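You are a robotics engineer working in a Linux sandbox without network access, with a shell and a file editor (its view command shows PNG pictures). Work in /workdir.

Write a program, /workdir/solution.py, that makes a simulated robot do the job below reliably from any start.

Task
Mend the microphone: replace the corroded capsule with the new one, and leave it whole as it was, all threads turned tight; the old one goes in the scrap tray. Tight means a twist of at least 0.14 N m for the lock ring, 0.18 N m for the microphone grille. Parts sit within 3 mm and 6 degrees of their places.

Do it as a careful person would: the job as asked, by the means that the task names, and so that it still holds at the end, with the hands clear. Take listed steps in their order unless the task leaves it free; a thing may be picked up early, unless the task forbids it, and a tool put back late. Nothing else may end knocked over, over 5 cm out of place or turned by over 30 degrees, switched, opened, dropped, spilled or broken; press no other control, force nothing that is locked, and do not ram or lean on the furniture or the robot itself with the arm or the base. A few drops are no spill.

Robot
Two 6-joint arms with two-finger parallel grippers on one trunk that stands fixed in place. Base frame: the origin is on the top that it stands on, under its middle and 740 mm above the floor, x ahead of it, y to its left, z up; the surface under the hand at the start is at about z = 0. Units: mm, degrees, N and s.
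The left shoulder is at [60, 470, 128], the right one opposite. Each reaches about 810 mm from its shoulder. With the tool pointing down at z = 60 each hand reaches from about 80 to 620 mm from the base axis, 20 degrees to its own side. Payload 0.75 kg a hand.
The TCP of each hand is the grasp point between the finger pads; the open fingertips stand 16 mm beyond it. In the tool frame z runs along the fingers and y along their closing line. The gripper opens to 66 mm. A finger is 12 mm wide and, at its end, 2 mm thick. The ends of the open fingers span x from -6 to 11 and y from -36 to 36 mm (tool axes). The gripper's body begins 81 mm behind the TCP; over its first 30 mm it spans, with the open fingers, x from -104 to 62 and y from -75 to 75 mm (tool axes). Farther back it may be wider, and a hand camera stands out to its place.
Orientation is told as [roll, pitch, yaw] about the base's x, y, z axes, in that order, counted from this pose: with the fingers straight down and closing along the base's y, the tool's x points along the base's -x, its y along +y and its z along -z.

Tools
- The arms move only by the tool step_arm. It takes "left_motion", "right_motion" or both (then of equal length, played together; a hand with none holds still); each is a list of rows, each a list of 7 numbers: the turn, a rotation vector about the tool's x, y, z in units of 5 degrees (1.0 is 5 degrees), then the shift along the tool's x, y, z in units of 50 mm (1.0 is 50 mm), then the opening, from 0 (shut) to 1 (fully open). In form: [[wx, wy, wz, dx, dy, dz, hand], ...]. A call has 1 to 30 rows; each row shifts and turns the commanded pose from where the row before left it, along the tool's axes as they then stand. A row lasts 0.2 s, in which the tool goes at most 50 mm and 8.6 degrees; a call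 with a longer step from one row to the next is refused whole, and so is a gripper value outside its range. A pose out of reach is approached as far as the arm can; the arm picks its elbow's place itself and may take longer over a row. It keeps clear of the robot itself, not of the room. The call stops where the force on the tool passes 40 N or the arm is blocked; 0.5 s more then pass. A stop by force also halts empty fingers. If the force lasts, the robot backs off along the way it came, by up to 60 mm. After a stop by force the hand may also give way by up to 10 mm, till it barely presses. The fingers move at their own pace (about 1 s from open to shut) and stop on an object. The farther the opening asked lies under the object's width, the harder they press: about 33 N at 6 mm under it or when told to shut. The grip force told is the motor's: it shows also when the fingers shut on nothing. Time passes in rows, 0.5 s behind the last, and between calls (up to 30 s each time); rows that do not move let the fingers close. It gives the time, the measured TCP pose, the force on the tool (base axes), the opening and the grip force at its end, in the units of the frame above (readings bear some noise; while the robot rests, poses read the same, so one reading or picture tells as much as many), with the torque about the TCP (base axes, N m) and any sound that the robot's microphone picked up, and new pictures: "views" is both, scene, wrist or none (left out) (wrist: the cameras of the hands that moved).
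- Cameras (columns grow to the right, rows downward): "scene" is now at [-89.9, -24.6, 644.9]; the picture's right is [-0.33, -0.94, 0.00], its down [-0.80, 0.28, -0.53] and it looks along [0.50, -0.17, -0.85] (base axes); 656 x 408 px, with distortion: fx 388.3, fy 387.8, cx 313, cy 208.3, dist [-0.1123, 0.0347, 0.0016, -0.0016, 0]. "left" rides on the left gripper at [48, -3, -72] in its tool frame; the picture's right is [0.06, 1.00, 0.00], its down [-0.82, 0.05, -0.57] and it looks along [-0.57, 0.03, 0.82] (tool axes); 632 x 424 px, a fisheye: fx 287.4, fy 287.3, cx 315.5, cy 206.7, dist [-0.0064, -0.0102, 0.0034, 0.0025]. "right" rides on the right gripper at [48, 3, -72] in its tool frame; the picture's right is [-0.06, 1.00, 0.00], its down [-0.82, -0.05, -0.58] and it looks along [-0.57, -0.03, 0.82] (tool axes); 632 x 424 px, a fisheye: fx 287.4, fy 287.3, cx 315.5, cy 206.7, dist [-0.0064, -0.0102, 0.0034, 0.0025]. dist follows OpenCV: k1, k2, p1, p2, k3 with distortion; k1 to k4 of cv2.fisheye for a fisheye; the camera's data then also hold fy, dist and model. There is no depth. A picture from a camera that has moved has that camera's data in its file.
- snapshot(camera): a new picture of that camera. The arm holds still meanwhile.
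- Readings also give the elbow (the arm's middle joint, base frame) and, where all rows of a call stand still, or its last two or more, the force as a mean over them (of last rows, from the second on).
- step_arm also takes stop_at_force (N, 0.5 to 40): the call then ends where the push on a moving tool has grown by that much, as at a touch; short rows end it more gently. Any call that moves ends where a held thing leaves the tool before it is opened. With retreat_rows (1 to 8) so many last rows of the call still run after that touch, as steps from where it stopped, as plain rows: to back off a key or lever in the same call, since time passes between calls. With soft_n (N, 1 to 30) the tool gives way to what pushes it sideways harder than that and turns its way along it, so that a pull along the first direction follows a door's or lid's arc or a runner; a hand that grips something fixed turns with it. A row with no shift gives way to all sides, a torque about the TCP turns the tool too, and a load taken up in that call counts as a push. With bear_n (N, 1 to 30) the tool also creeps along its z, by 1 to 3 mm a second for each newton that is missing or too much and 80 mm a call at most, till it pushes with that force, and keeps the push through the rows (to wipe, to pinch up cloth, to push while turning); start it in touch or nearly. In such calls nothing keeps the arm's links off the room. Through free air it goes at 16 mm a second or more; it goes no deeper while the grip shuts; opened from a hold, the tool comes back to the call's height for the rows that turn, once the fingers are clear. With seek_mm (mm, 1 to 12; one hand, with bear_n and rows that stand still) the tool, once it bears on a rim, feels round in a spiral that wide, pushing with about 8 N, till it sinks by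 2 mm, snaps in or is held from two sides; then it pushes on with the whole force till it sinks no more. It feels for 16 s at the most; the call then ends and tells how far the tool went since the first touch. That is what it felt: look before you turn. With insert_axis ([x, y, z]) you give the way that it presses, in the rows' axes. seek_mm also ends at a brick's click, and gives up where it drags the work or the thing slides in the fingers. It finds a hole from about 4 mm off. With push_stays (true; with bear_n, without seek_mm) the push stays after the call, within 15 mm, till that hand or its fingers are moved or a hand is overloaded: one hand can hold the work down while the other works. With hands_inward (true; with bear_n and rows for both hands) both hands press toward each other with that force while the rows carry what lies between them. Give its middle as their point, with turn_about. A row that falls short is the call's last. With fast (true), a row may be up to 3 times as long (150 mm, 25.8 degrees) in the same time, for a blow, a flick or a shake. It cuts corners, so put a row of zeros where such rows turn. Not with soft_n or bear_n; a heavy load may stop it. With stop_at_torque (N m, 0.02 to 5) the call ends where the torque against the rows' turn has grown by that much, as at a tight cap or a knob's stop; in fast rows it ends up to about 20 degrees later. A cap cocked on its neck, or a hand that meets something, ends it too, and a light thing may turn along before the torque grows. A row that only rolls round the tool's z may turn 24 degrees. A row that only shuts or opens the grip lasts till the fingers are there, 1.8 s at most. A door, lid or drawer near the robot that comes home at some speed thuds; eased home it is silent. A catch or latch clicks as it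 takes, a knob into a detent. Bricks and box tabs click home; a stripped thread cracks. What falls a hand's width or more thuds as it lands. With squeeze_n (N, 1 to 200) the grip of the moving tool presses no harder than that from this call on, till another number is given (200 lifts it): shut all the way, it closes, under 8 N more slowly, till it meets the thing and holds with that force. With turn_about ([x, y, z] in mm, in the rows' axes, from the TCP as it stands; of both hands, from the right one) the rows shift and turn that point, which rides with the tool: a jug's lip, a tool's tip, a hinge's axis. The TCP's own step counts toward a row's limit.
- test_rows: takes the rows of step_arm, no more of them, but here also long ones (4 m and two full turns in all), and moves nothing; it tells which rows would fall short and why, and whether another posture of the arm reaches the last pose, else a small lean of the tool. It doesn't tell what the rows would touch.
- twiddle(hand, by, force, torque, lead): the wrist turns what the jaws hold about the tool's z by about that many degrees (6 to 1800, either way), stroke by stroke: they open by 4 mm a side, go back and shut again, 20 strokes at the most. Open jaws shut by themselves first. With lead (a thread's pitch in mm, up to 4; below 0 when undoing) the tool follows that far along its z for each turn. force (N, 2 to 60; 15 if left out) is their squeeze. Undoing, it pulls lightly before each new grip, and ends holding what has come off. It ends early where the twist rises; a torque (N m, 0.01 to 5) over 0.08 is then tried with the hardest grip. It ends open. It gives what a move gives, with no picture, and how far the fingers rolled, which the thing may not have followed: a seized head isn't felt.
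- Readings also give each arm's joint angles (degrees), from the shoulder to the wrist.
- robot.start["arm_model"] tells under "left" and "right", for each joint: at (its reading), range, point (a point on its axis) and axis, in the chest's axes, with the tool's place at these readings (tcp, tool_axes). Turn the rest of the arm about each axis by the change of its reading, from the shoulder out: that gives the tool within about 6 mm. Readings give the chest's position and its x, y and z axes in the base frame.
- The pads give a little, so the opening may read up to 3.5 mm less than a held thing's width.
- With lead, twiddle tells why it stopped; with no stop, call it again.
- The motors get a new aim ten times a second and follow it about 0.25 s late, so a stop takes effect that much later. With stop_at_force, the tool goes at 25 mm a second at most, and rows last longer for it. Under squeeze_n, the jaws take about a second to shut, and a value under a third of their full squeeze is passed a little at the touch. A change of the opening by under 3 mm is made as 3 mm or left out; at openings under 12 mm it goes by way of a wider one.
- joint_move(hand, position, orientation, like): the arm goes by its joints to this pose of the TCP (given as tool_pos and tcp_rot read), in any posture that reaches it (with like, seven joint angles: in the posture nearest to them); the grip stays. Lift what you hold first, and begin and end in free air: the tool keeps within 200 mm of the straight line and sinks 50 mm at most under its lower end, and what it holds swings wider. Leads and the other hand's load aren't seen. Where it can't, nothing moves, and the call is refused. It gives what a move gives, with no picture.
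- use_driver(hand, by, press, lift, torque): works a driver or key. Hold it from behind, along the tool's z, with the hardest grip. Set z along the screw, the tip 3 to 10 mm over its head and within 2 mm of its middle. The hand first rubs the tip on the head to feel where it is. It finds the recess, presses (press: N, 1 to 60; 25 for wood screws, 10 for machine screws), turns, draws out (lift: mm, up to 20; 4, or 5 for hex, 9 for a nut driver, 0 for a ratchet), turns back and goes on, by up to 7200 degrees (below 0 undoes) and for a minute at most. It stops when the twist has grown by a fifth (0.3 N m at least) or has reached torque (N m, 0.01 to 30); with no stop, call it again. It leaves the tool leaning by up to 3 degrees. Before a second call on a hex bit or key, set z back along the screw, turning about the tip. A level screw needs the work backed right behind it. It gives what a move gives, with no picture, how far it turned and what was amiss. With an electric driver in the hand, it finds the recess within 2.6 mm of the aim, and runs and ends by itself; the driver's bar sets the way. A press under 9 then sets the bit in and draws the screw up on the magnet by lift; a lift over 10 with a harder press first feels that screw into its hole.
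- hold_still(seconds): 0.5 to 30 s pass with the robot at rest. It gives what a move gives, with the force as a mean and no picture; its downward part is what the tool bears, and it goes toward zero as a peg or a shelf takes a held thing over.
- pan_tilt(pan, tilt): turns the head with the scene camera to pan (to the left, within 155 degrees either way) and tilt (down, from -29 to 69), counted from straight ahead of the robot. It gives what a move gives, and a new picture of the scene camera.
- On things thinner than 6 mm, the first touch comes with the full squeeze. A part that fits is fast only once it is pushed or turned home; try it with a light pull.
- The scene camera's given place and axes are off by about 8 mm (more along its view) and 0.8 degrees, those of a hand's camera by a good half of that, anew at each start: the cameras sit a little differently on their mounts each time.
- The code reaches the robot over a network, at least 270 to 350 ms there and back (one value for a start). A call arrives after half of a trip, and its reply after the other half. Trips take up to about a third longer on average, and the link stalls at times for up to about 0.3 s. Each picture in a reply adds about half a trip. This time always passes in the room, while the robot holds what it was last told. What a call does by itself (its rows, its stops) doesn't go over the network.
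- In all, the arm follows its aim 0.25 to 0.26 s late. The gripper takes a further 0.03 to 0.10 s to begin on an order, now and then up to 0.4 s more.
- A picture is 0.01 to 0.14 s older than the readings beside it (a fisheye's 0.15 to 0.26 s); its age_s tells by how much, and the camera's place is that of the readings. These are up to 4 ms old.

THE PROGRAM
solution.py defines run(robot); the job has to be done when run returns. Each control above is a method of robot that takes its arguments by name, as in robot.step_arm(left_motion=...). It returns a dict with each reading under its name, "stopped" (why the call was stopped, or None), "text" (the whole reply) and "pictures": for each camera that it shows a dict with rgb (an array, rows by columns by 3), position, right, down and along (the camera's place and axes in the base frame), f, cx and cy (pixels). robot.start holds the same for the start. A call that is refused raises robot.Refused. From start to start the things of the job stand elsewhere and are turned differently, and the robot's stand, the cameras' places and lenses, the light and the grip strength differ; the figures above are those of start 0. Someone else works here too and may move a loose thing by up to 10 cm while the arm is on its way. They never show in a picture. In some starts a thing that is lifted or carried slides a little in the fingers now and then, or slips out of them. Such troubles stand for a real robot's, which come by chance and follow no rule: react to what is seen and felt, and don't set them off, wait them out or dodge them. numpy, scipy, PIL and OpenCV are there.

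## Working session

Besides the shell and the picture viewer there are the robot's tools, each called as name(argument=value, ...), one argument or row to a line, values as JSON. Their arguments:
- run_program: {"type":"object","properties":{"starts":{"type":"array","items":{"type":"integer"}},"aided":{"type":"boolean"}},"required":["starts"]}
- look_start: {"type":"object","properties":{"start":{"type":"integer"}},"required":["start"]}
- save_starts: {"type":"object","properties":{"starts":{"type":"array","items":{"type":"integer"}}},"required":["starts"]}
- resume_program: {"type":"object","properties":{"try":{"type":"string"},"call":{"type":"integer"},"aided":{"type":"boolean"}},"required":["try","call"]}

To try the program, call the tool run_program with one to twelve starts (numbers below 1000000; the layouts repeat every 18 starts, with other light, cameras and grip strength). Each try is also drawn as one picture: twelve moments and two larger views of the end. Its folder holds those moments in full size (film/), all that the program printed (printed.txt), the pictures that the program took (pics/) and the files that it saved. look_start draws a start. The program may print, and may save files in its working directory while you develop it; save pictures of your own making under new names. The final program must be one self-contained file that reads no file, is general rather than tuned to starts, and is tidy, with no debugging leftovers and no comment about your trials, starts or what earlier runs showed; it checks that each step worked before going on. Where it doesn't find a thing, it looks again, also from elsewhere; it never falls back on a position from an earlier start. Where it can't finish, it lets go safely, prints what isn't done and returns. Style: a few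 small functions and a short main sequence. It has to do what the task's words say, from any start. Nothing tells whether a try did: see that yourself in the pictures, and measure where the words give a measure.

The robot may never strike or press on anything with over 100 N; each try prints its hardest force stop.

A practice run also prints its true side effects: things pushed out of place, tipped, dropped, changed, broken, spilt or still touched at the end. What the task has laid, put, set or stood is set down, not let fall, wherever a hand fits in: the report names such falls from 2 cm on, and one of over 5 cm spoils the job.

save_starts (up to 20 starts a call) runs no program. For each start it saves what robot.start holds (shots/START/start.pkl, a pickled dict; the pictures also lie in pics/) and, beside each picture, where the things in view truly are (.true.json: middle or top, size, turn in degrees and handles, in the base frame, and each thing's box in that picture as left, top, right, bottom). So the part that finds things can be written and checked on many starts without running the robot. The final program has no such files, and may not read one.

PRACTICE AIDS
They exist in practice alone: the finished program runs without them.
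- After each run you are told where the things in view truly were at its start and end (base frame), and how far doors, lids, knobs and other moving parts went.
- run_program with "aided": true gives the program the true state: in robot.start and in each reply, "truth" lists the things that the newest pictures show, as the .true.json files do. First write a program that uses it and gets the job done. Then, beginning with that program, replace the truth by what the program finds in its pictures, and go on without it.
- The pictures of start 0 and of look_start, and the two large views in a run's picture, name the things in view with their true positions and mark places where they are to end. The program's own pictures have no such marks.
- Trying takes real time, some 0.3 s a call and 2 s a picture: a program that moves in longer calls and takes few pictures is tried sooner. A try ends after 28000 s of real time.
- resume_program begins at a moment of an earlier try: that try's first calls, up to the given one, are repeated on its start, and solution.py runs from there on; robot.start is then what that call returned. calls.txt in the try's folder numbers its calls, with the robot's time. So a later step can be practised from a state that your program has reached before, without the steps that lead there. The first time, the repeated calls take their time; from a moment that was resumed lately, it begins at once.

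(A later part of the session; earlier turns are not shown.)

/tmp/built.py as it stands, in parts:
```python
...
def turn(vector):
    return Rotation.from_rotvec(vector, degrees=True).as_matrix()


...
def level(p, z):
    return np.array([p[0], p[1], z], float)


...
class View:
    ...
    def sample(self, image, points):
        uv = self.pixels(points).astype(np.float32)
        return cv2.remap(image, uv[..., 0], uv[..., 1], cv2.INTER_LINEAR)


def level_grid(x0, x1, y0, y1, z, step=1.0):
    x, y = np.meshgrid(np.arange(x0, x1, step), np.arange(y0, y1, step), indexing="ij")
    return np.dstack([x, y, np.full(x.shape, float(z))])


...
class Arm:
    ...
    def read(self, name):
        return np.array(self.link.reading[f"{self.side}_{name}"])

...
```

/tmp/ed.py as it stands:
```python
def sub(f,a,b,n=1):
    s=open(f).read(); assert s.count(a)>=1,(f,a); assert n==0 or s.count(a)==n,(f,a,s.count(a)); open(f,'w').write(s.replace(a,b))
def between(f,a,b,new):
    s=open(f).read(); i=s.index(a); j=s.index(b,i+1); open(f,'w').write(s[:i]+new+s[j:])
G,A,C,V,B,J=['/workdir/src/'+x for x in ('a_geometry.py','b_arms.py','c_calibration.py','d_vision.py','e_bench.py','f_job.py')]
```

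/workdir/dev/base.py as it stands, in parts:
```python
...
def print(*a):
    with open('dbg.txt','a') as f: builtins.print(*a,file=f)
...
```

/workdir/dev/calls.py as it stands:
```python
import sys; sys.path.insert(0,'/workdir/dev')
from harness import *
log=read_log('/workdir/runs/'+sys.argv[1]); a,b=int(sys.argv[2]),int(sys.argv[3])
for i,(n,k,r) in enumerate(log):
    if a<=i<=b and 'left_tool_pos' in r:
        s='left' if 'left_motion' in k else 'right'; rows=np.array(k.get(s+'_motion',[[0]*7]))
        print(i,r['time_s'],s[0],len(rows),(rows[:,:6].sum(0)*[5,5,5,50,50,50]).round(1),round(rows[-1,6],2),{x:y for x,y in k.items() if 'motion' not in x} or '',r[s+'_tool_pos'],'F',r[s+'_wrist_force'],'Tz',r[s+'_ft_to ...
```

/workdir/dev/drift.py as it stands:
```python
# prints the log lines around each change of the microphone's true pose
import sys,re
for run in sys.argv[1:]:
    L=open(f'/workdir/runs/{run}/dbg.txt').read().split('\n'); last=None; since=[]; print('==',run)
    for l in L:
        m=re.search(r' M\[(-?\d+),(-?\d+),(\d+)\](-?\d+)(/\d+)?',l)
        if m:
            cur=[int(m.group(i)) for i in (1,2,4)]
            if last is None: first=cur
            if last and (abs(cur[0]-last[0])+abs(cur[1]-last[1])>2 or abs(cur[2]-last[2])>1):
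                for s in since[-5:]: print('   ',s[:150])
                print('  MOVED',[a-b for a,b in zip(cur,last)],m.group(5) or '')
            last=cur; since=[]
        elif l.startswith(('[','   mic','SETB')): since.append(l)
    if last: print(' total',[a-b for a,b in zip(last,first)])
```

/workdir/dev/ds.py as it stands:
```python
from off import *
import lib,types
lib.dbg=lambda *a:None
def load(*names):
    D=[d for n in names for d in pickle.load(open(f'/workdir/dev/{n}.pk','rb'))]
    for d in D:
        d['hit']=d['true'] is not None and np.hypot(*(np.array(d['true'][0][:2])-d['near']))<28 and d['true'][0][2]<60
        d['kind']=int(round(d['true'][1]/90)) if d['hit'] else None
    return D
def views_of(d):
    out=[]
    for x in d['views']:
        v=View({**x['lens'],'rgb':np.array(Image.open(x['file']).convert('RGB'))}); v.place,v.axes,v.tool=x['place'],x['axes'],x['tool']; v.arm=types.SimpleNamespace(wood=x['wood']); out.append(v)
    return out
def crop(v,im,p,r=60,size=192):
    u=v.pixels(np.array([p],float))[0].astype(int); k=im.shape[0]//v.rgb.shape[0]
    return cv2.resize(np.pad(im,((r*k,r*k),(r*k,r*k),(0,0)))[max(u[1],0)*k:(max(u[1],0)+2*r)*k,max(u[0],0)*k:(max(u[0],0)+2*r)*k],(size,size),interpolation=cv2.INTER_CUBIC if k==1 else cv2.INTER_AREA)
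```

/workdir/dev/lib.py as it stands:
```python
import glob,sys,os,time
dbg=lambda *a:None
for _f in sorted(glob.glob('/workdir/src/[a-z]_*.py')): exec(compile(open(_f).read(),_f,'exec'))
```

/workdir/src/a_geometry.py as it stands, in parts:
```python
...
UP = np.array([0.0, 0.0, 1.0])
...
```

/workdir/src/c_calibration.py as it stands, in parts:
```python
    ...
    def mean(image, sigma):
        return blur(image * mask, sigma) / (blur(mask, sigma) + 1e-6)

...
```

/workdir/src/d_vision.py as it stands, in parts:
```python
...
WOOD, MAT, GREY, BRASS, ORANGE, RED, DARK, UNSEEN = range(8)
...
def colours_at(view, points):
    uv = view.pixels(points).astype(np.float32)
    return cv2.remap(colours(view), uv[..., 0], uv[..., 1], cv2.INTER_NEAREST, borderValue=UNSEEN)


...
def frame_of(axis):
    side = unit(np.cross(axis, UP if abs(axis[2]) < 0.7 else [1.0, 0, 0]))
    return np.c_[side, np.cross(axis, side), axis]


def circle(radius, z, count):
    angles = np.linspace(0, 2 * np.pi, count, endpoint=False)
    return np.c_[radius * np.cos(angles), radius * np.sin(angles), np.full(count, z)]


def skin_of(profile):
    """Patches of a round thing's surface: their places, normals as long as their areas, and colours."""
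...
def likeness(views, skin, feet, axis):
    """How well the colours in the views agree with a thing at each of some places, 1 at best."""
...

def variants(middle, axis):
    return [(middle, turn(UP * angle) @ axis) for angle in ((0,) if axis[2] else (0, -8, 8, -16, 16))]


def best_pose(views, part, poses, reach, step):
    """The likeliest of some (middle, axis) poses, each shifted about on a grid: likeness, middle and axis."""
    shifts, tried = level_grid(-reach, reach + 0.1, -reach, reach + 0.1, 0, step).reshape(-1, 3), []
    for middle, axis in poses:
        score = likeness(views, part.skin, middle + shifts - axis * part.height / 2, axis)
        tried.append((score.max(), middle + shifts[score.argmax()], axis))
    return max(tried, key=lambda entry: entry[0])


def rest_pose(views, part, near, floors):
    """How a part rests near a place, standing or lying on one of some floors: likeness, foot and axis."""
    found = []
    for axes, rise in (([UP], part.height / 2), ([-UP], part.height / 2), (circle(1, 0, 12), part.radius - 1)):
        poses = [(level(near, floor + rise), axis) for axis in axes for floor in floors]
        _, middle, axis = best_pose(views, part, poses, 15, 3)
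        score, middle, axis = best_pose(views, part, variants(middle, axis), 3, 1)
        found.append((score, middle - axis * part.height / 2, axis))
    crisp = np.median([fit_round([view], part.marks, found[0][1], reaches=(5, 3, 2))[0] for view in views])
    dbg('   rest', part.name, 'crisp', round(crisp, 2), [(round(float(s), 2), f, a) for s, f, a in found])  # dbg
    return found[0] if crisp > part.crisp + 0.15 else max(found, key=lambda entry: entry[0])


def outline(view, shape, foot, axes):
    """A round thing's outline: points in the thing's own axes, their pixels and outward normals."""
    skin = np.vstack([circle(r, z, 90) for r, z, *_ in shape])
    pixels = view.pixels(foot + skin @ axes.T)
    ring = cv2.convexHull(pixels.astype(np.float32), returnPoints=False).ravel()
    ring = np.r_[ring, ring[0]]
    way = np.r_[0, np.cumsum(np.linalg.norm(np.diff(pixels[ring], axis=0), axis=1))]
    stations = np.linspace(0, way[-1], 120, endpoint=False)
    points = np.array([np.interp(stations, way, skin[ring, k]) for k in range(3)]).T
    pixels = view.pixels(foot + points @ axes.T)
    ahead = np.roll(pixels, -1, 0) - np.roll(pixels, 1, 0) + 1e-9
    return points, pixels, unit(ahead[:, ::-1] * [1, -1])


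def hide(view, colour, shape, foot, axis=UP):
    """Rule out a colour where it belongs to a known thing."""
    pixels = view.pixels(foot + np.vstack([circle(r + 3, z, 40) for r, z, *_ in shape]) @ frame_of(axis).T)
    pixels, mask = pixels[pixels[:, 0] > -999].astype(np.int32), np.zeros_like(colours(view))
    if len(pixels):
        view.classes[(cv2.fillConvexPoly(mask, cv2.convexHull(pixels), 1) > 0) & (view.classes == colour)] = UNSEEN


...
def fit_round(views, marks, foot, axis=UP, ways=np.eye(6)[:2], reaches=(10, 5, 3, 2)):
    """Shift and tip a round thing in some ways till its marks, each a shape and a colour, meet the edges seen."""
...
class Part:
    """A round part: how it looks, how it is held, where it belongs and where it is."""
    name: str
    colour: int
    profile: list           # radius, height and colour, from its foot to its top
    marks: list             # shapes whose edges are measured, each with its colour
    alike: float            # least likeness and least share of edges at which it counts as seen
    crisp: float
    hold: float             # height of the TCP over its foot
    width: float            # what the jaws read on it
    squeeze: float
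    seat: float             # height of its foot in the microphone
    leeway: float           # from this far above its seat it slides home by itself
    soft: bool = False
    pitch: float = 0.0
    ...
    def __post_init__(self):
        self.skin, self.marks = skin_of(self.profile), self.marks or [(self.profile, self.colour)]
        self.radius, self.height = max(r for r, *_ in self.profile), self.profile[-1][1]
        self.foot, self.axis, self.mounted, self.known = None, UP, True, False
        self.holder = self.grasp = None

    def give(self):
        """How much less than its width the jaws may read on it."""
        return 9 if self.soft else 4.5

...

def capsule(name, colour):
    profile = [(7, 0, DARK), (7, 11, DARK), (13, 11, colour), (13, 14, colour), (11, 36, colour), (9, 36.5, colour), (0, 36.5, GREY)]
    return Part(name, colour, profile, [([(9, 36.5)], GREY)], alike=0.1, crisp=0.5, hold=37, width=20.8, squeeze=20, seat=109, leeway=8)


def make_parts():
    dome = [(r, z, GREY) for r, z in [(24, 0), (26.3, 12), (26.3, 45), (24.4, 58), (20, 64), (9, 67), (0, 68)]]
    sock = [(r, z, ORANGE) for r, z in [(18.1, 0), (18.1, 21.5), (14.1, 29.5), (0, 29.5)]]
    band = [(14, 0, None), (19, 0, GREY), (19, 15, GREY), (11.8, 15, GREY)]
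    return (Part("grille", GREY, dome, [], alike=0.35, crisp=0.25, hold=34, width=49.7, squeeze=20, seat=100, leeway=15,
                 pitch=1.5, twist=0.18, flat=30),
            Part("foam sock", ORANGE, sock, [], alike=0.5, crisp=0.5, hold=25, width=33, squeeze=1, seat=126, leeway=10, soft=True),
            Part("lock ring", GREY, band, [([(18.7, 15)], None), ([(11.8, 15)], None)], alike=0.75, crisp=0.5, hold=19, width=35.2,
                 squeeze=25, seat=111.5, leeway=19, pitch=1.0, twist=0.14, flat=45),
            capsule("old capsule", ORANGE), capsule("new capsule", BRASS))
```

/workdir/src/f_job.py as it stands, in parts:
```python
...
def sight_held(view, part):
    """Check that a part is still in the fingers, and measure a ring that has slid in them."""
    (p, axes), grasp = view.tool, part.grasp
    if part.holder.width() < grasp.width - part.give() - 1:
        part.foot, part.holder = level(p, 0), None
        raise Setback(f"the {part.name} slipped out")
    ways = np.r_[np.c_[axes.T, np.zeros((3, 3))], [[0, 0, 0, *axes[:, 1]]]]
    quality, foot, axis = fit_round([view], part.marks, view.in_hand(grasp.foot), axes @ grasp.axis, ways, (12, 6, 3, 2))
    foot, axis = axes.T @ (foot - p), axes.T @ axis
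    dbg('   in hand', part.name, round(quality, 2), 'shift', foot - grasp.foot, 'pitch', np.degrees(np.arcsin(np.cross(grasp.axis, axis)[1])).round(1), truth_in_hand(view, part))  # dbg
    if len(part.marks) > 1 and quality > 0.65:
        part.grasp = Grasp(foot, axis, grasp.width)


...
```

View /workdir/runs/034_start1/film.png

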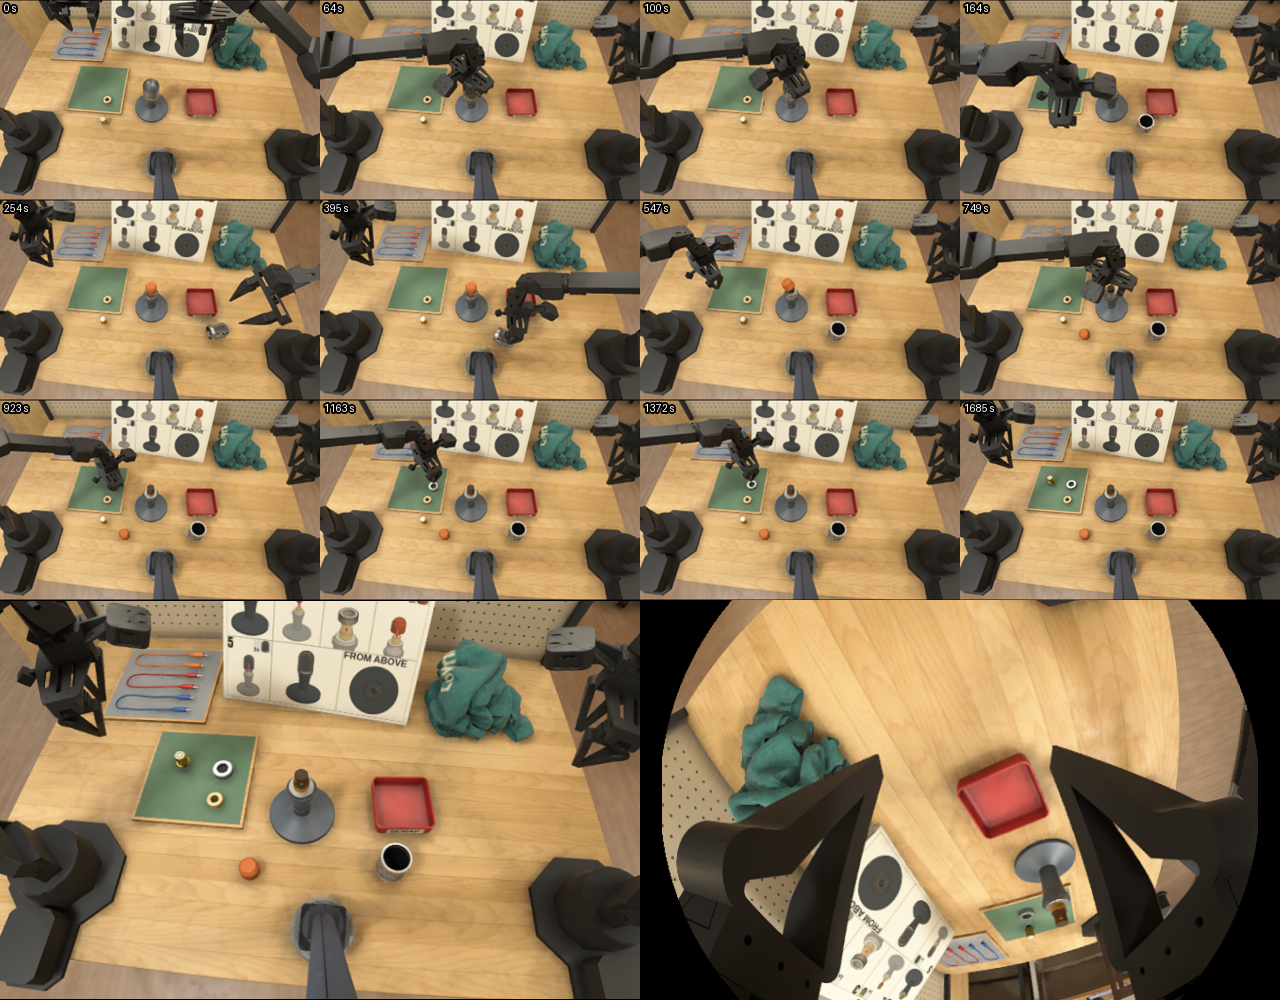

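```bash
cd /workdir/dev; exec 2>&1
python - <<'E'
exec(open('/tmp/ed.py').read())
sub(V,'''    marks: list             # shapes whose edges are measured, each with its colour
''','''    top: list               # shapes whose edges are measured as it stands, each with its colour
    bottom: list            # rims, by radius and height, that show as it stands on its head
''')
sub(V,'''        self.skin, self.marks = skin_of(self.profile), self.marks or [(self.profile, self.colour)]
''','''        self.skin = skin_of(self.profile)
''')
sub(V,'''    def give(self):''','''    def marks(self, axis=UP):
        """The edges to measure it by in an attitude."""
        if axis[2] < -0.7:
            return [([rim], None) for rim in self.bottom]
        return axis[2] > 0.7 and self.top or [(self.profile, self.colour)]

    def give(self):''')
between(V,'def capsule(name, colour):','            capsule("old capsule"','''def capsule(name, colour):
    profile = [(7, 0, DARK), (7, 11, DARK), (13, 11, colour), (13, 14, colour), (11, 36, colour), (9, 36.5, colour), (0, 36.5, GREY)]
    return Part(name, colour, profile, [([(9, 36.5)], GREY)], [(7, 0), (13, 11)],
                alike=0.1, crisp=0.5, hold=37, width=20.8, squeeze=20, seat=109, leeway=8)


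def make_parts():
    dome = [(21, 0, DARK)] + [(r, z, GREY) for r, z in [(24, 0), (26.3, 12), (26.3, 45), (24.4, 58), (20, 64), (9, 67), (0, 68)]]
    sock = [(r, z, ORANGE) for r, z in [(18.1, 0), (18.1, 21.5), (14.1, 29.5), (0, 29.5)]]
    band = [(14, 0, None), (19, 0, GREY), (19, 15, GREY), (11.8, 15, GREY)]
    return (Part("grille", GREY, dome, [], [(24, 0), (21, 0)],
                 alike=0.35, crisp=0.25, hold=34, width=49.7, squeeze=20, seat=100, leeway=15, pitch=1.5, twist=0.18, flat=30),
            Part("foam sock", ORANGE, sock, [], [(18.1, 0), (11.5, 0)],
                 alike=0.5, crisp=0.5, hold=25, width=33, squeeze=1, seat=126, leeway=10, soft=True),
            Part("lock ring", GREY, band, [([(18.7, 15)], None), ([(11.8, 15)], None)], [(18.7, 0), (14, 0)],
                 alike=0.75, crisp=0.5, hold=19, width=35.2, squeeze=25, seat=111.5, leeway=19, pitch=1.0, twist=0.14, flat=45),
''')
sub(V,"part.marks, found","part.marks(), found"); sub(B,"part.marks,","part.marks(),",0); sub(J,"part.marks,","part.marks(),"); sub(J,"len(part.marks) > 1","len(part.top) > 1")
E
cat > rad.py <<'E'
# radial edge profile of inverted parts
from ds import *
D=load('d34'); P={p.name:p for p in make_parts()}
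for name in ('grille','foam sock','lock ring'):
    part=P[name]
    for d in [d for d in D if d['name']==name and d['kind']==2 and d['true'][1]>175][:3]:
        vs=views_of(d); c=np.array(d['true'][0],float)
        s,m,a=best_pose(vs,part,[(c,-UP)],12,2)
        q,f,a=fit_round(vs,part.marks(a),m+UP*part.height/2,a,np.eye(6)[:3],(8,5,3,2))
        rs=np.arange(6,30,0.25); g=np.mean([v.sample(v.rgb.astype(np.float32).mean(2),np.array([f+circle(r,0,90) for r in rs])).mean(1) for v in vs],0); e=abs(np.gradient(g))
        pk=[(rs[i],round(e[i],1)) for i in range(1,len(rs)-1) if e[i]>e[i-1] and e[i]>e[i+1] and e[i]>1.5]
        print(name,round(s,2),round(q,2),(f-UP*part.height/2-c).round(1),[(float(a),float(round(b))) for a,b in pk])
E
python rad.py
```

```text
grille 0.67 0.46 [-1.3  0.3 -1.2] [(20.75, 11.0), (23.25, 8.0), (25.25, 4.0), (27.25, 4.0)]
grille 0.63 0.43 [ 2.2  2.2 -6.1] [(21.0, 11.0), (25.25, 6.0), (29.0, 5.0)]
grille 0.65 0.49 [ 3.4  1.7 -1.2] [(20.75, 11.0), (22.75, 7.0), (23.5, 7.0), (26.0, 3.0), (27.5, 5.0)]
foam sock 0.9 0.98 [-6.3 -0.5  1.2] [(11.5, 18.0), (17.75, 3.0), (20.5, 2.0)]
foam sock 0.92 0.78 [ 0.3  1.6 -0.8] [(11.5, 14.0), (18.0, 6.0), (21.0, 2.0)]
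lock ring 0.71 0.93 [ 2.4 -0.8  2. ] [(8.75, 2.0), (13.75, 17.0), (18.75, 16.0)]
lock ring 0.66 0.9 [ 3.5 -0.9  1.8] [(13.75, 13.0), (18.75, 8.0)]
```

```bash
cd /workdir/dev; exec 2>&1; cat > rad2.py <<'E'
from ds import *
D=load('d34'); P={p.name:p for p in make_parts()}; part=P['grille']
for d in [d for d in D if d['name']=='grille' and d['kind']==2 and d['true'][1]>175][:5]:
    vs=views_of(d); c=np.array(d['true'][0],float)
    s,m,a=best_pose(vs,part,[(c,-UP)],12,2)
    out=[]
    for r in (20.5,21,21.5,22,22.5):
        q,f,a=fit_round(vs,[([(r,0)],None)],m+UP*part.height/2,a,np.eye(6)[:3],(8,5,3,2)); out.append((r,round(float(q),2),round(float(f[2]),1)))
    q,f,a=fit_round(vs,[([(21.5,0)],None)],m+UP*part.height/2,a,np.eye(6)[:2],(8,5,3,2))
    rs=np.arange(6,30,0.25); g=np.mean([v.sample(v.rgb.astype(np.float32).mean(2),np.array([f+circle(r,0,90) for r in rs])).mean(1) for v in vs],0); e=abs(np.gradient(g))
    print(out,[(float(rs[i]),int(e[i])) for i in range(1,len(rs)-1) if e[i]>e[i-1] and e[i]>e[i+1] and e[i]>1.5])
E
python rad2.py
```

```text
[(20.5, 0.46, 72.0), (21, 0.42, 69.7), (21.5, 0.53, 68.5), (22, 0.99, 67.2), (22.5, 0.98, 66.1)] [(22.0, 27), (25.5, 11)]
[(20.5, 0.37, 72.1), (21, 0.41, 70.9), (21.5, 0.55, 69.9), (22, 0.97, 68.9), (22.5, 0.68, 68.0)] [(22.0, 24), (25.5, 11)]
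[(20.5, 0.38, 71.8), (21, 0.41, 70.7), (21.5, 0.53, 69.7), (22, 0.94, 68.6), (22.5, 0.72, 67.7)] [(22.0, 22), (25.5, 10)]
[(20.5, 0.35, 71.7), (21, 0.41, 70.5), (21.5, 0.52, 69.4), (22, 0.85, 68.6), (22.5, 0.63, 67.9)] [(22.0, 26), (25.5, 11)]
[(20.5, 0.36, 72.0), (21, 0.41, 70.9), (21.5, 0.56, 69.8), (22, 0.98, 68.7), (22.5, 0.66, 67.8)] [(22.0, 25), (25.5, 10)]
```

```bash
cd /workdir/dev; exec 2>&1
python - <<'E'
exec(open('/tmp/ed.py').read())
sub(V,"dome = [(21, 0, DARK)] + [(r, z, GREY) for r, z in [(24, 0),","dome = [(22, 0, DARK)] + [(r, z, GREY) for r, z in [(25.5, 0),")
sub(V,"[(24, 0), (21, 0)]","[(25.5, 0), (22, 0)]"); sub(V,"[(18.7, 0), (14, 0)]","[(18.7, 0), (13.8, 0)]"); sub(V,"[(18.1, 0), (11.5, 0)]","[(18, 0), (11.5, 0)]")
E
cat > ev1.py <<'E'
from ds import *
D=load(*sys.argv[2:]); P={p.name:p for p in make_parts()}
def hide_all(vs,d,part):
    for v in vs:
        if d['mic']:
            m=level(np.array(d['mic'],float),0)
            for shape in ([(64,2),(64,10)],[(25,0),(25,120)]): hide(v,GREY,shape,m)
        hide(v,GREY,[(50,0),(50,40)],np.zeros(3))
for d in D:
    if d['name'][0] not in sys.argv[1]: continue
    part=P[d['name']]; vs=views_of(d); hide_all(vs,d,part); near=level(d['near'],0); out=[]
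    for axes,rise in (([UP],part.height/2),([-UP],part.height/2),(circle(1,0,12),part.radius-1)):
        _,m,a=best_pose(vs,part,[(level(near,f+rise),x) for x in axes for f in (0,8.5)],24,3)
        s,m,a=best_pose(vs,part,variants(m,a),3,1)
        for a in ([a] if a[2] else [a,-a]):
            ways=np.eye(6)[[0,1,2] if a[2] else [0,1,2,5]]
            q,f,ax=fit_round(vs,part.marks(a),m-a*part.height/2,a,ways,(8,5,3,2)); c=f+ax*part.height/2
            s2=likeness(vs,part.skin,f[None],ax)[0]
            out.append((s2,q,c,ax))
    k=d['kind']; best=max(range(4),key=lambda i:out[i][1]); tag={0:'U',1:'L',2:'I',None:'-'}[k]
    if k is None and out[best][1]<0.3: continue
    print(d['run'][9:],d['n'],d['name'][0],tag,'|'.join(f'{s:5.2f} {q:.2f}' for s,q,*_ in out),'UILL'[best],(out[best][2]-d['true'][0]).round(0) if k is not None else (out[best][2].round(),d['true']),round(float(np.degrees(np.arctan2(out[best][3][1],out[best][3][0])))) if best>1 else '')
E
(python ev1.py gl d34 > /tmp/a.txt & python ev1.py fn d34 > /tmp/b.txt; wait); cat /tmp/a.txt /tmp/b.txt | sort -k3,4 -s
```

```text
1 368 f -  0.87 0.78| 0.91 0.54| 0.82 0.39| 0.77 0.33 U (array([ 94., 133.,  15.]), None) 
3 275 f -  0.80 0.35| 0.82 0.22| 0.82 0.49| 0.85 0.56 L (array([254., 106.,  19.]), ([253.0, 106.0, 18.0], 86)) -134
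5 259 f - -0.26 0.00|-0.28 0.44|-0.24 0.00|-0.26 0.00 I (array([ 143., -153.,   29.]), ([176.0, -4.0, 153.0], 21)) 
5 272 f - -0.26 0.03|-0.26 0.31|-0.25 0.04|-0.26 0.03 I (array([125., 172.,   1.]), ([176.0, -4.0, 153.0], 21)) 
5 286 f - -0.26 0.00|-0.27 0.40|-0.26 0.00|-0.26 0.00 I (array([ 134., -164.,    8.]), ([176.0, -4.0, 153.0], 21)) 
5 373 f I  0.89 0.90| 0.92 0.99| 0.80 0.40| 0.82 0.39 I [-6. -0.  1.] 
12 260 f I  0.87 0.74| 0.93 0.78| 0.84 0.38| 0.82 0.46 I [ 0.  2. -1.] 
3 297 f L  0.81 0.31| 0.81 0.23| 0.83 0.57| 0.82 0.51 L [ 0. -1.  1.] -136
3 405 f L  0.78 0.33| 0.77 0.28| 0.84 0.88| 0.79 0.53 L [3. 0. 0.] 94
14 342 f L  0.82 0.36| 0.70 0.21| 0.81 0.41| 0.79 0.36 L [ 7. -1.  1.] 41
14 447 f L  0.77 0.33| 0.78 0.18| 0.75 0.33| 0.80 0.55 L [ 7. -0.  1.] -91
14 464 f L  0.75 0.40| 0.80 0.21| 0.70 0.32| 0.75 0.44 L [ 7.  1. -0.] 177
17 221 f L  0.81 0.37| 0.82 0.25| 0.82 0.47| 0.79 0.41 L [ 5. -1.  1.] 44
17 238 f L  0.81 0.36| 0.83 0.20| 0.89 0.95| 0.83 0.49 L [ 3. -1. -0.] 135
17 258 f L  0.79 0.41| 0.84 0.22| 0.86 0.97| 0.81 0.52 L [ 3. -1.  0.] 135
17 441 f L  0.79 0.45| 0.84 0.23| 0.77 0.37| 0.77 0.41 U [ 4. -2.  2.] 
17 464 f L  0.79 0.46| 0.82 0.26| 0.86 0.97| 0.82 0.59 L [ 3. -1.  0.] 135
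17 487 f L  0.79 0.49| 0.83 0.23| 0.79 0.45| 0.75 0.48 U [ 4. -2.  2.] 
12 348 f U  0.82 0.61| 0.88 0.43| 0.79 0.39| 0.77 0.34 U [-0.  2. -1.] 
1 192 g -  0.62 0.30| 0.17 0.31| 0.87 0.51| 0.89 0.66 L (array([ 94., -76.,  25.]), ([97.0, -75.0, 26.0], 90)) -113
5 138 g -  0.53 0.63|-0.00 0.35| 0.43 0.20| 0.39 0.18 U (array([ 107., -142.,   34.]), ([112.0, -142.0, 34.0], 0)) 
7 77 g -  0.56 0.17| 0.06 0.35| 0.83 0.54| 0.73 0.38 L (array([120., 189.,  28.]), ([118.0, 188.0, 26.0], 90)) 95
7 270 g -  0.25 0.50| 0.65 0.93| 0.16 0.13| 0.12 0.14 I (array([267.,  84.,  35.]), ([266.0, 82.0, 34.0], 180)) 
7 312 g -  0.25 0.51| 0.64 0.92| 0.16 0.21| 0.09 0.17 I (array([266.,  69.,  35.]), ([264.0, 68.0, 34.0], 180)) 
7 356 g -  0.09 0.04| 0.52 0.39| 0.15 0.07| 0.13 0.09 I (array([264.,  51.,  33.]), ([259.0, 48.0, 36.0], 170)) 
7 444 g -  0.21 0.54| 0.55 0.97| 0.16 0.13| 0.09 0.15 I (array([237.,  -6.,  35.]), ([235.0, -8.0, 34.0], 180)) 
17 84 g -  0.55 0.24| 0.02 0.21| 0.77 0.39| 0.71 0.37 L (array([140., -74.,  25.]), ([135.0, -76.0, 26.0], 90)) -132
1 98 g I  0.31 0.64| 0.69 0.90| 0.17 0.26| 0.21 0.16 I [-3.  0. -1.] 
7 201 g I  0.25 0.62| 0.62 0.95| 0.14 0.16| 0.13 0.16 I [2. 2. 1.] 
7 226 g I  0.24 0.53| 0.62 0.88| 0.13 0.14| 0.15 0.17 I [1. 2. 1.] 
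7 247 g I  0.26 0.56| 0.64 0.83| 0.15 0.11| 0.11 0.16 I [1. 2. 1.] 
7 290 g I  0.25 0.63| 0.65 0.96| 0.18 0.17| 0.12 0.14 I [1. 1. 1.] 
7 332 g I  0.28 0.59| 0.65 0.96| 0.10 0.15| 0.12 0.13 I [2. 1. 1.] 
7 377 g I  0.28 0.37| 0.65 0.44| 0.23 0.19| 0.18 0.19 I [ 7.  0. -4.] 
7 422 g I  0.20 0.27| 0.44 0.39| 0.23 0.17| 0.21 0.16 I [ 8. -3. -9.] 
7 465 g I  0.19 0.34| 0.60 0.60| 0.18 0.17| 0.09 0.17 I [2. 1. 0.] 
12 94 g I  0.25 0.72| 0.60 0.66| 0.13 0.24| 0.23 0.28 U [-0.  3. 13.] 
12 132 g I  0.28 0.61| 0.65 0.73| 0.12 0.15| 0.12 0.16 I [-1.  4.  0.] 
3 105 g L  0.62 0.18| 0.24 0.28| 0.88 0.63| 0.84 0.49 L [2. 1. 1.] 157
3 196 g L  0.61 0.19| 0.19 0.30| 0.80 0.34| 0.89 0.49 L [ 0. -1.  1.] 137
9 93 g L  0.60 0.18| 0.28 0.42| 0.85 0.49| 0.80 0.30 L [ 3. -3.  2.] 79
14 275 g L  0.58 0.23| 0.21 0.30| 0.71 0.36| 0.74 0.42 L [ 9.  0. -3.] -89
17 107 g L  0.52 0.26| 0.18 0.40| 0.56 0.47| 0.47 0.39 L [ 3. -1.  2.] -132
17 124 g L  0.53 0.33| 0.12 0.41| 0.53 0.40| 0.49 0.33 I [-2. -6.  2.] 
5 79 g U  0.36 0.57| 0.09 0.48| 0.42 0.17| 0.29 0.14 U [-6.  0.  2.] 
5 180 g U  0.49 0.71| 0.03 0.18| 0.40 0.23| 0.39 0.17 U [-6. -0.  2.] 
9 164 g U  0.67 0.54| 0.28 0.42| 0.56 0.17| 0.57 0.17 U [ 3. -3.  0.] 
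17 172 g U  0.48 0.60| 0.10 0.50| 0.37 0.23| 0.37 0.18 U [ 4. -0.  2.] 
1 426 l -  0.97 0.64| 0.74 0.34| 0.41 0.24| 0.39 0.24 U (array([277., 192.,  18.]), None) 
12 432 l -  0.82 0.44| 0.70 0.42| 0.71 0.14| 0.68 0.14 U (array([ 220., -426.,   20.]), ([-46.0, -227.0, 18.0], 90)) 
12 471 l -  0.88 0.44| 0.74 0.44| 0.79 0.20| 0.83 0.20 U (array([ 223., -424.,   25.]), ([-46.0, -227.0, 18.0], 90)) 
12 590 l -  0.92 0.43| 0.71 0.45| 0.78 0.23| 0.83 0.23 I (array([ 228., -442.,   32.]), ([-46.0, -227.0, 18.0], 90)) 
12 613 l -  0.96 0.43| 0.74 0.41| 0.76 0.25| 0.77 0.26 U (array([ 223., -423.,   29.]), ([-46.0, -227.0, 18.0], 90)) 
12 652 l -  0.92 0.46| 0.74 0.42| 0.79 0.23| 0.82 0.24 U (array([ 227., -441.,   23.]), ([-46.0, -227.0, 18.0], 90)) 
3 530 l I  0.95 0.51| 0.71 0.95| 0.46 0.33| 0.45 0.33 I [ 2. -1.  2.] 
3 574 l I  0.79 0.46| 0.69 0.93| 0.44 0.26| 0.45 0.26 I [ 4. -1.  2.] 
5 500 l U  0.96 0.88| 0.72 0.42| 0.44 0.27| 0.44 0.27 U [-5. -1.  1.] 
5 540 l U  1.01 0.85| 0.79 0.38| 0.41 0.24| 0.39 0.24 U [-5. -1.  1.] 
1 654 n -  0.39 0.73| 0.00 0.53|-0.07 0.14|-0.20 0.16 U (array([136., 215.,  19.]), None) 
1 703 n - -0.16 0.07| 0.16 0.42| 0.37 0.25| 0.05 0.21 I (array([209., 274.,  25.]), None) 
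1 746 n - -0.06 0.40| 0.17 0.34| 0.55 0.29| 0.17 0.22 U (array([318., 287.,   5.]), None) 
5 644 n - -0.07 0.12|-0.22 0.37|-0.27 0.00|-0.30 0.00 I (array([219., 165.,  20.]), ([325.0, 70.0, 12.0], 96)) 
3 587 n L  0.08 0.28| 0.14 0.32| 0.31 0.28| 0.06 0.25 I [ 1. -6. -3.] 
5 664 n L -0.20 0.08| 0.17 0.35| 0.51 0.23| 0.18 0.25 I [-0.  2. 12.] 
12 672 n L  0.00 0.08| 0.17 0.42| 0.36 0.26| 0.08 0.25 I [-7.  3.  2.] 
12 726 n L  0.07 0.12| 0.17 0.34| 0.49 0.24| 0.11 0.24 I [-5.  1.  5.] 
12 819 n L -0.03 0.20| 0.15 0.40| 0.43 0.31| 0.10 0.24 I [ 3. -1.  7.] 
5 553 n U  0.46 0.91| 0.05 0.52|-0.03 0.17|-0.17 0.19 U [-5.  0.  1.] 
5 601 n U  0.46 0.94| 0.03 0.53|-0.04 0.18|-0.18 0.18 U [-5. -0.  1.] 
17 636 n U  0.45 0.76| 0.02 0.47|-0.06 0.15|-0.15 0.18 U [ 5. -1.  0.] 
```

```bash
cd /workdir/dev; exec 2>&1
python - <<'E'
exec(open('/tmp/ed.py').read())
between(V,'    top: list  ','    alike: float','''    edges: dict             # shapes and colours to measure it by: standing (1), lying (0), on its head (-1); else its outline
''')
between(V,'    def marks(self, axis=UP):','    def give(self):','''    def marks(self, axis=UP):
        return self.edges.get(round(axis[2]), [(self.profile, self.colour)])

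''')
between(V,'def capsule(name, colour):','            capsule("old capsule"','''def rims(*circles):
    return [([rim], None) for rim in circles]


def capsule(name, colour):
    profile = [(7, 0, DARK), (7, 11, DARK), (13, 11, colour), (13, 14, colour), (11, 36, colour), (9, 36.5, colour), (0, 36.5, GREY)]
    edges = {1: [([(9, 36.5)], GREY)], 0: [([(11, 11), (11, 36)], colour)], -1: rims((7, 0), (13, 11))}
    return Part(name, colour, profile, edges, alike=0.1, crisp=0.5, hold=37, width=20.8, squeeze=20, seat=109, leeway=8)


def make_parts():
    dome = [(22, 0, DARK)] + [(r, z, GREY) for r, z in [(25.5, 0), (26.3, 12), (26.3, 45), (24.4, 58), (20, 64), (9, 67), (0, 68)]]
    sock = [(r, z, ORANGE) for r, z in [(18.1, 0), (18.1, 21.5), (14.1, 29.5), (0, 29.5)]]
    band = [(14, 0, None), (19, 0, GREY), (19, 15, GREY), (11.8, 15, GREY)]
    return (Part("grille", GREY, dome, {-1: rims((25.5, 0), (22, 0))},
                 alike=0.35, crisp=0.25, hold=34, width=49.7, squeeze=20, seat=100, leeway=15, pitch=1.5, twist=0.18, flat=30),
            Part("foam sock", ORANGE, sock, {-1: rims((18, 0), (11.5, 0))},
                 alike=0.5, crisp=0.5, hold=25, width=33, squeeze=1, seat=126, leeway=10, soft=True),
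            Part("lock ring", GREY, band, {1: rims((18.7, 15), (11.8, 15)), -1: rims((18.7, 0), (13.8, 0))},
                 alike=0.75, crisp=0.5, hold=19, width=35.2, squeeze=25, seat=111.5, leeway=19, pitch=1.0, twist=0.14, flat=45),
''')
sub(J,"len(part.top) > 1","len(part.marks()) > 1")
between(V,'def variants(middle, axis):','def outline(','''def best_pose(views, part, poses, reach, step):
    """Of some (middle, axis) poses, each shifted about on a grid, the one where a part stands out most."""
    shifts, tried = level_grid(-reach, reach + 0.1, -reach, reach + 0.1, 0, step).reshape(-1, 3), []
    aura = [(r + 3, z + 3 * np.sign(z - part.height / 2)) for r, z, _ in part.profile]
    for middle, axis in poses:
        feet, axes = middle + shifts - axis * part.height / 2, frame_of(axis)
        around = [colours_at(view, feet[:, None] + outline(view, aura, middle - axis * part.height / 2, axes)[0][::3] @ axes.T) for view in views]
        score = likeness(views, part.skin, feet, axis) - (np.hstack(around) == part.colour).mean(1)
        tried.append((score.max(), middle + shifts[score.argmax()], axis))
    return max(tried, key=lambda entry: entry[0])


def measure(views, part, middle, axis, reach):
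    """Place a part in a known attitude by its colours, then by its edges: likeness, share of edges met, foot and axis."""
    headings = (0,) if round(axis[2]) else (0, -10, 10)
    score, middle, axis = best_pose(views, part, [(middle, turn(UP * angle) @ axis) for angle in headings], reach, reach / 9)
    ways = np.eye(6)[[0, 1] + [2] * (len(views) > 1) + [5] * (len(headings) > 1)]
    return score, *fit_round(views, part.marks(axis), middle - axis * part.height / 2, axis, ways, (6, 5, 3, 2))


def rest_pose(views, part, near, floors):
    """How a part rests near a place, on one of some floors: standing, on its head, or lying either way round."""
    found = []
    for axes, rise in (([UP], part.height / 2), ([-UP], part.height / 2), (circle(1, 0, 12), part.radius - 1)):
        _, middle, axis = best_pose(views, part, [(level(near, floor + rise), axis) for axis in axes for floor in floors], 24, 3)
        found += [measure(views, part, middle, turn(UP * angle) @ axis, 6) for angle in ((0,) if axis[2] else (0, 90, 180, 270))]
    dbg('   rest', part.name, ' | '.join(f'{s:.2f} {q:.2f}' for s, q, *_ in found))  # dbg
    return max(found, key=lambda entry: entry[0] + entry[1])


''')
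E
cat > ev2.py <<'E'
from ds import *
D=load(*sys.argv[2:]); P={p.name:p for p in make_parts()}
def hide_all(vs,d,part):
    for v in vs:
        if d['mic']:
            m=level(np.array(d['mic'],float),0)
            for shape in ([(64,2),(64,10)],[(25,0),(25,120)]): hide(v,GREY,shape,m)
        hide(v,GREY,[(50,0),(50,40)],np.zeros(3))
line=[]; lib.dbg=lambda *a:line.append(a[-1])
for d in D:
    if d['name'][0] not in sys.argv[1]: continue
    part=P[d['name']]; vs=views_of(d); hide_all(vs,d,part); near=level(d['near'],0); t=time.process_time()
    s,q,f,a=rest_pose(vs,part,near,[0,8.5]); c=f+a*part.height/2; t=time.process_time()-t
    T=d['true']; off=(c-T[0]) if T else np.full(3,99); near_true=np.hypot(*off[:2])<14
    tag='ULI'[int(round(T[1]/90))] if T and (near_true or d['hit']) else '?' if T is None else '-'; got='ULI'[1-round(a[2])]
    if tag in '-?' and s+q<0.45: continue
    print(d['run'][9:],d['n'],d['name'][0],tag,got,'' if tag==got else '<<<',f'{s:.2f} {q:.2f}',off.round(0) if tag not in '-?' else '',round(float(np.degrees(np.arctan2(a[1],a[0])))) if got=='L' else '',line[-1].replace('0.','.').replace(' | ','|') if tag!=got or got=='L' else '',f'{t:.0f}s' if t>3 else '')
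E
(python ev2.py gl d34 > /tmp/a.txt & python ev2.py fn d34 > /tmp/b.txt; wait); cat /tmp/a.txt /tmp/b.txt | sort -k3,4 -s
```

```text
1 368 f ? U <<< 0.87 0.79   .87 .79|.81 .54|.79 .40|.79 .38|.76 .35|.76 .42 
5 373 f I I  0.92 0.99 [-6. -0.  1.]   
12 260 f I I  0.93 0.78 [ 0.  2. -1.]   
3 275 f L L  0.74 0.57 [ 1. -0.  1.] -135 .75 .34|.72 .27|.67 .46|.74 .46|.67 .44|.74 .57 
3 297 f L L  0.86 0.58 [ 0. -1.  1.] -136 .78 .31|.82 .23|.84 .51|.81 .29|.86 .58|.85 .38 
3 385 f L L  -0.29 0.09 [ 1.  9. -6.] 26 -.29 .00|-.29 .06|-.28 .01|-.30 .06|-.27 .01|-.29 .09 
3 405 f L L  0.84 0.88 [3. 0. 0.] 94 .79 .34|.81 .28|.84 .88|.80 .44|.82 .54|.82 .43 
14 342 f L L  0.87 0.65 [ 7. -1.  0.] 136 .76 .36|.81 .25|.78 .38|.87 .65|.72 .39|.82 .40 
14 447 f L L  0.84 0.55 [ 7. -0.  1.] -91 .76 .33|.78 .15|.84 .55|.75 .38|.81 .33|.78 .47 
14 464 f L L  0.83 0.49 [ 7. -0.  1.] -90 .74 .41|.75 .20|.83 .49|.76 .39|.78 .38|.79 .44 
17 221 f L L  0.88 0.97 [ 3. -1.  0.] 135 .82 .37|.83 .25|.88 .97|.79 .41|.83 .53|.85 .46 
17 238 f L L  0.88 0.95 [ 3. -1. -0.] 135 .81 .36|.82 .20|.88 .95|.76 .39|.83 .49|.81 .36 
17 258 f L L  0.86 0.97 [ 3. -1.  0.] 135 .75 .42|.83 .22|.83 .40|.86 .97|.78 .44|.83 .51 
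17 441 f L L  0.88 0.99 [ 3. -1. -0.] 135 .81 .45|.82 .23|.88 .99|.77 .41|.83 .56|.80 .37 
17 464 f L L  0.86 0.98 [ 3. -1.  0.] 135 .77 .46|.81 .21|.81 .40|.86 .98|.74 .34|.83 .59 
17 487 f L L  0.86 1.00 [ 3. -1.  0.] 135 .80 .49|.81 .23|.86 1.00|.75 .48|.82 .57|.79 .45 
12 348 f U U  0.82 0.61 [-0.  2. -1.]   
1 98 g I I  0.70 0.90 [-3.  0. -1.]   
7 201 g I I  0.66 0.95 [2. 2. 1.]   
7 226 g I I  0.67 0.88 [1. 2. 1.]   
7 247 g I I  0.64 0.83 [1. 2. 1.]   
7 270 g I I  0.53 0.93 [1. 2. 1.]   
7 290 g I I  0.64 0.96 [1. 1. 1.]   
7 312 g I I  0.52 0.92 [2. 1. 1.]   
7 332 g I I  0.65 0.96 [2. 1. 1.]   
7 356 g I I  0.18 0.38 [  2.   4. -10.]   
7 377 g I I  0.60 0.43 [ 7.  0. -4.]   
7 422 g I I  0.41 0.38 [ 8. -3. -9.]   
7 444 g I I  0.45 0.97 [2. 2. 1.]   
7 465 g I I  0.61 0.60 [2. 1. 0.]   
12 94 g I I  0.66 0.98 [-0.  4.  0.]   
12 132 g I I  0.65 0.74 [-1.  4.  0.]   
1 192 g L L  0.66 0.66 [-3. -1. -1.] -113 .32 .28|-.01 .31|.57 .46|.36 .21|.66 .66|.35 .18 
3 105 g L L  0.89 0.62 [2. 1. 1.] 157 .30 .21|-.07 .23|.89 .62|.35 .16|.80 .48|.37 .09 
3 196 g L L  0.87 0.47 [ 0. -1.  1.] 137 .34 .21|-.00 .30|.87 .47|.37 .10|.80 .39|.39 .18 
7 77 g L L  0.71 0.57 [2. 2. 1.] 96 .34 .17|.03 .36|.63 .38|.39 .16|.71 .57|.34 .10 
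7 108 g L L  0.27 0.25 [-6. -2. -2.] -162 .15 .14|-.07 .23|.31 .16|.16 .09|.27 .25|.22 .18 
9 93 g L L  0.93 0.48 [ 3. -3.  2.] 79 .33 .18|.06 .32|.93 .48|.30 .11|.70 .35|.40 .17 
14 275 g L L  0.84 0.43 [ 9.  1. -4.] -89 .35 .24|.00 .32|.84 .43|.33 .19|.81 .37|.31 .16 
17 84 g L L  0.63 0.37 [ 7.  4. -2.] 50 .22 .30|.00 .17|.63 .37|.26 .14|.49 .48|.26 .11 
17 107 g L L  0.66 0.47 [ 3. -1.  2.] -132 .31 .28|.06 .31|.62 .41|.42 .18|.66 .47|.40 .18 
17 124 g L L  0.62 0.38 [ 3. -1.  1.] -132 .40 .24|.12 .40|.62 .38|.47 .23|.57 .31|.50 .23 
5 79 g U U  0.50 0.57 [-6.  0.  2.]   
5 138 g U U  0.28 0.56 [-5. -0.  1.]   
5 160 g U L <<< -0.03 0.11 [14. -3.  6.] 163 -.16 .05|-.23 .06|-.04 .09|-.15 .03|-.03 .11|-.14 .02 
5 180 g U U  0.56 0.71 [-6. -0.  2.]   
9 164 g U U  0.66 0.52 [ 3. -3.  0.]   
17 172 g U U  0.53 0.60 [ 4. -0.  2.]   
12 432 l - U <<< 0.32 0.40   .32 .40|.05 .38|.27 .22|.10 .11|.27 .21|.13 .12 
12 471 l - U <<< 0.35 0.42   .35 .42|.10 .49|.32 .20|.18 .13|.36 .21|.18 .13 
12 590 l - U <<< 0.40 0.48   .40 .48|.21 .47|.35 .30|.23 .23|.31 .24|.19 .24 
12 613 l - U <<< 0.39 0.49   .39 .49|.18 .47|.38 .25|.21 .26|.35 .24|.20 .24 
12 652 l - U <<< 0.44 0.46   .44 .46|.20 .51|.41 .33|.11 .27|.36 .34|.12 .24 
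1 426 l ? U <<< 0.97 0.64   .97 .64|.74 .34|.31 .28|.16 .17|.29 .27|.16 .17 
3 530 l I I  0.77 0.95 [ 2. -1.  2.]   
3 574 l I I  0.68 0.93 [ 4. -1.  2.]   
5 500 l U U  1.00 0.88 [-5. -1.  1.]   
5 540 l U U  1.02 0.85 [-5. -1.  1.]   
1 654 n ? U <<< 0.39 0.73   .39 .73|.03 .52|-.03 .21|-.03 .17|-.06 .23|-.02 .19 
1 703 n ? L <<< 0.48 0.48  -167 .07 .14|.19 .38|.48 .48|.28 .26|.28 .48|.29 .25 
1 746 n ? L <<< 0.61 0.54  -46 .06 .00|.02 .32|.61 .54|.21 .26|.31 .48|.30 .27 
3 587 n L L  0.43 0.47 [-1. -1. -0.] -38 .07 .19|.17 .31|.43 .47|.28 .24|.32 .48|.31 .26 
5 664 n L L  0.56 0.53 [-5. -0. -0.] 33 .07 .07|.18 .38|.56 .53|.34 .35|.35 .52|.33 .31 
12 672 n L L  0.45 0.55 [-0.  2. -1.] 180 .05 .07|.11 .42|.45 .55|.27 .29|.31 .55|.31 .25 
12 726 n L L  0.50 0.56 [-0.  0. -3.] 174 .09 .12|.14 .38|.50 .56|.31 .24|.32 .55|.34 .24 
12 819 n L L  0.49 0.54 [-1.  1. -2.] -26 .08 .21|.15 .38|.49 .54|.35 .23|.31 .55|.31 .23 
5 553 n U U  0.45 0.91 [-5.  0.  1.]   
5 601 n U U  0.45 0.94 [-5. -0.  1.]   
17 636 n U U  0.44 0.77 [ 5. -1.  0.]   
```

```bash
cd /workdir; exec 2>&1; python dev/calls.py 034_start14 143 155 | cut -c1-200; python dev/drift.py 033_start8 | cut -c1-130 | grep -B3 MOVED; for r in 033_start{10,11,13,14,15,16,17,4,6}; do python dev/drift.py $r | grep -E 'MOVED|total' | tr -d '\n'; echo; done
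```

```text
143 298.4 l 1 [0. 0. 0. 0. 0. 0.] 1.0  [195.9, -19.6, 135.0] F [-0.2, -0.9, 2.0] Tz -0.01 w 65.7 0.1  
144 300.6 l 7 [  0.   0. 150.   0.   0.   0.] 1.0  [195.5, -20.1, 131.4] F [1.3, -4.0, 2.3] Tz 0.04 w 65.7 0.2  
145 301.6 l 1 [0. 0. 0. 0. 0. 0.] 1.0 {'views': 'wrist'} [195.6, -20.0, 131.1] F [1.4, -2.3, 3.1] Tz 0.06 w 65.7 0.1  ['177_left.png']
146 302.8 l 1 [-0.2  0.6 -0.3 -2.6 -0.3 -8.4] 1.0  [194.1, -18.0, 131.0] F [0.6, -2.7, -0.4] Tz -0.02 w 65.7 0.2  
147 303.8 l 1 [-0.4  0.8 -0.   2.   0.7 -1.4] 1.0  [194.9, -19.8, 129.4] F [3.6, -11.1, 0.8] Tz -0.01 w 65.7 0.1  
148 304.9 l 1 [-0.4  0.4  0.2  0.6  0.8 -7.1] 1.0  [194.6, -19.8, 133.3] F [0.8, -0.8, -2.6] Tz -0.01 w 65.7 0.0  
149 305.9 l 1 [ 0.3 -0.5 -0.3 -1.9 -1.3  4.5] 1.0  [194.6, -19.7, 133.1] F [2.9, -11.8, 0.9] Tz 0.01 w 65.7 0.0  
150 307.5 l 1 [0. 0. 0. 0. 0. 0.] 0.0 {'squeeze_n': 20} [195.4, -19.4, 132.9] F [3.2, -13.1, 1.9] Tz -0.04 w 49.8 18.8  
151 310.0 l 6 [  0.   0. -50.   0.   0.   0.] 0.0  [206.9, -16.0, 132.7] F [4.1, -2.0, -0.2] Tz -0.04 w 46.5 14.6  
152 314.7 l 17 [   0.     0.  -265.1    0.     0.     0. ] 0.0 {'squeeze_n': 6} [202.4, -19.3, 140.3] F [4.4, -5.8, -1.9] Tz -0.11 w 45.0 4.3  
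153 316.1 l 1 [0. 0. 0. 0. 0. 0.] 1.0  [196.4, -18.3, 140.3] F [0.5, 1.9, -0.8] Tz -0.04 w 66.0 0.5  
154 320.1 l 16 [  0.   0. 330.   0.   0.   0.] 1.0  [206.4, -13.3, 139.2] F [3.8, -0.5, 1.5] Tz 0.04 w 66.0 0.7  
155 321.1 l 1 [0. 0. 0. 0. 0. 0.] 1.0 {'views': 'wrist'} [206.7, -13.8, 139.1] F [4.8, -3.9, 2.3] Tz 0.09 w 66.0 0.0  ['188_left.png']
       mic [289.77  -8.94] moved [ 0.18 -0.22] 0.66
    [262] closed on lock ring t=460 r p=[289.3  -9.7 129.1] tw=153 F=[ 1.   1.8 -1. ] Tz=-0.01 w=35.1 g=7.4  
    [263] screwed 607 t=467 r p=[294.  -14.9 129.6] tw=-162 F=[2.4 2.  1.2] Tz=0.01 w=35.4 g=8.1  
  MOVED [3, -5, -7] 
       mic [292.87 -14.87] moved [-0.09  0.09] 0.66
    [383] closed on grille t=657 r p=[292.6 -15.5 133.2] tw=138 F=[-3.4 -2.3  0.6] Tz=0.0 w=50.2 g=4.4  
    [384] screwed 607 t=663 r p=[297.3 -18.1 132.9] tw=-162 F=[ 0.4 -0.5  1.3] Tz=0.06 w=50.2 g=4.3  
  MOVED [3, -3, -4] 
       mic [296.64 -18.46] moved [ 0.27 -0.59] 0.68
    [404] closed on grille t=698 r p=[296.2 -18.7 131.9] tw=138 F=[ 6.4 11.2 -0.1] Tz=0.04 w=50.0 g=8.1  
    [405] screwed 1076 t=704 r p=[302.3 -23.1 132.7] tw=-32 F=[-3.7 -6.3  0.4] Tz=-0.26 w=50.2 g=8.5 stopped in row 24 (right hand
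  MOVED [3, -6, -7] 
--
    [418] tighten 0.04 t=719 r p=[298.1 -23.5 134. ] tw=-52 F=[-5.  -9.  -8.8] Tz=0.08 w=49.7 g=16.4  
    [419] tighten 0.26 t=720 r p=[297.8 -22.8 134.2] tw=-54 F=[2.4 3.9 0.7] Tz=0.3 w=49.7 g=16.3  
    [420] tighten 0.22 t=721 r p=[297.7 -22.5 134.3] tw=-57 F=[-0.1 -0.9 -2.6] Tz=0.26 w=49.7 g=15.8  
  MOVED [-4, 2, -14] 
 total [-2, 0, -2]
  MOVED [-2, 0, -2]   MOVED [0, 1, -2]  total [-2, 1, -3]
  MOVED [1, -1, -2]   MOVED [3, -2, -4]  total [4, -3, -6]
 total [0, 1, -1]
  MOVED [2, -2, -3]   MOVED [2, -2, -2]   MOVED [2, -3, -3]  total [7, -6, -10]
  MOVED [-2, 0, -3]   MOVED [-3, 1, -2]   MOVED [-3, 0, -4]  total [-8, 1, -9]
  MOVED [3, -2, -4]  total [5, -4, -7]
 total [1, -1, -1]
  MOVED [1, -1, -2]   MOVED [2, -3, -2]   MOVED [3, -5, -7]  total [6, -9, -10]
```

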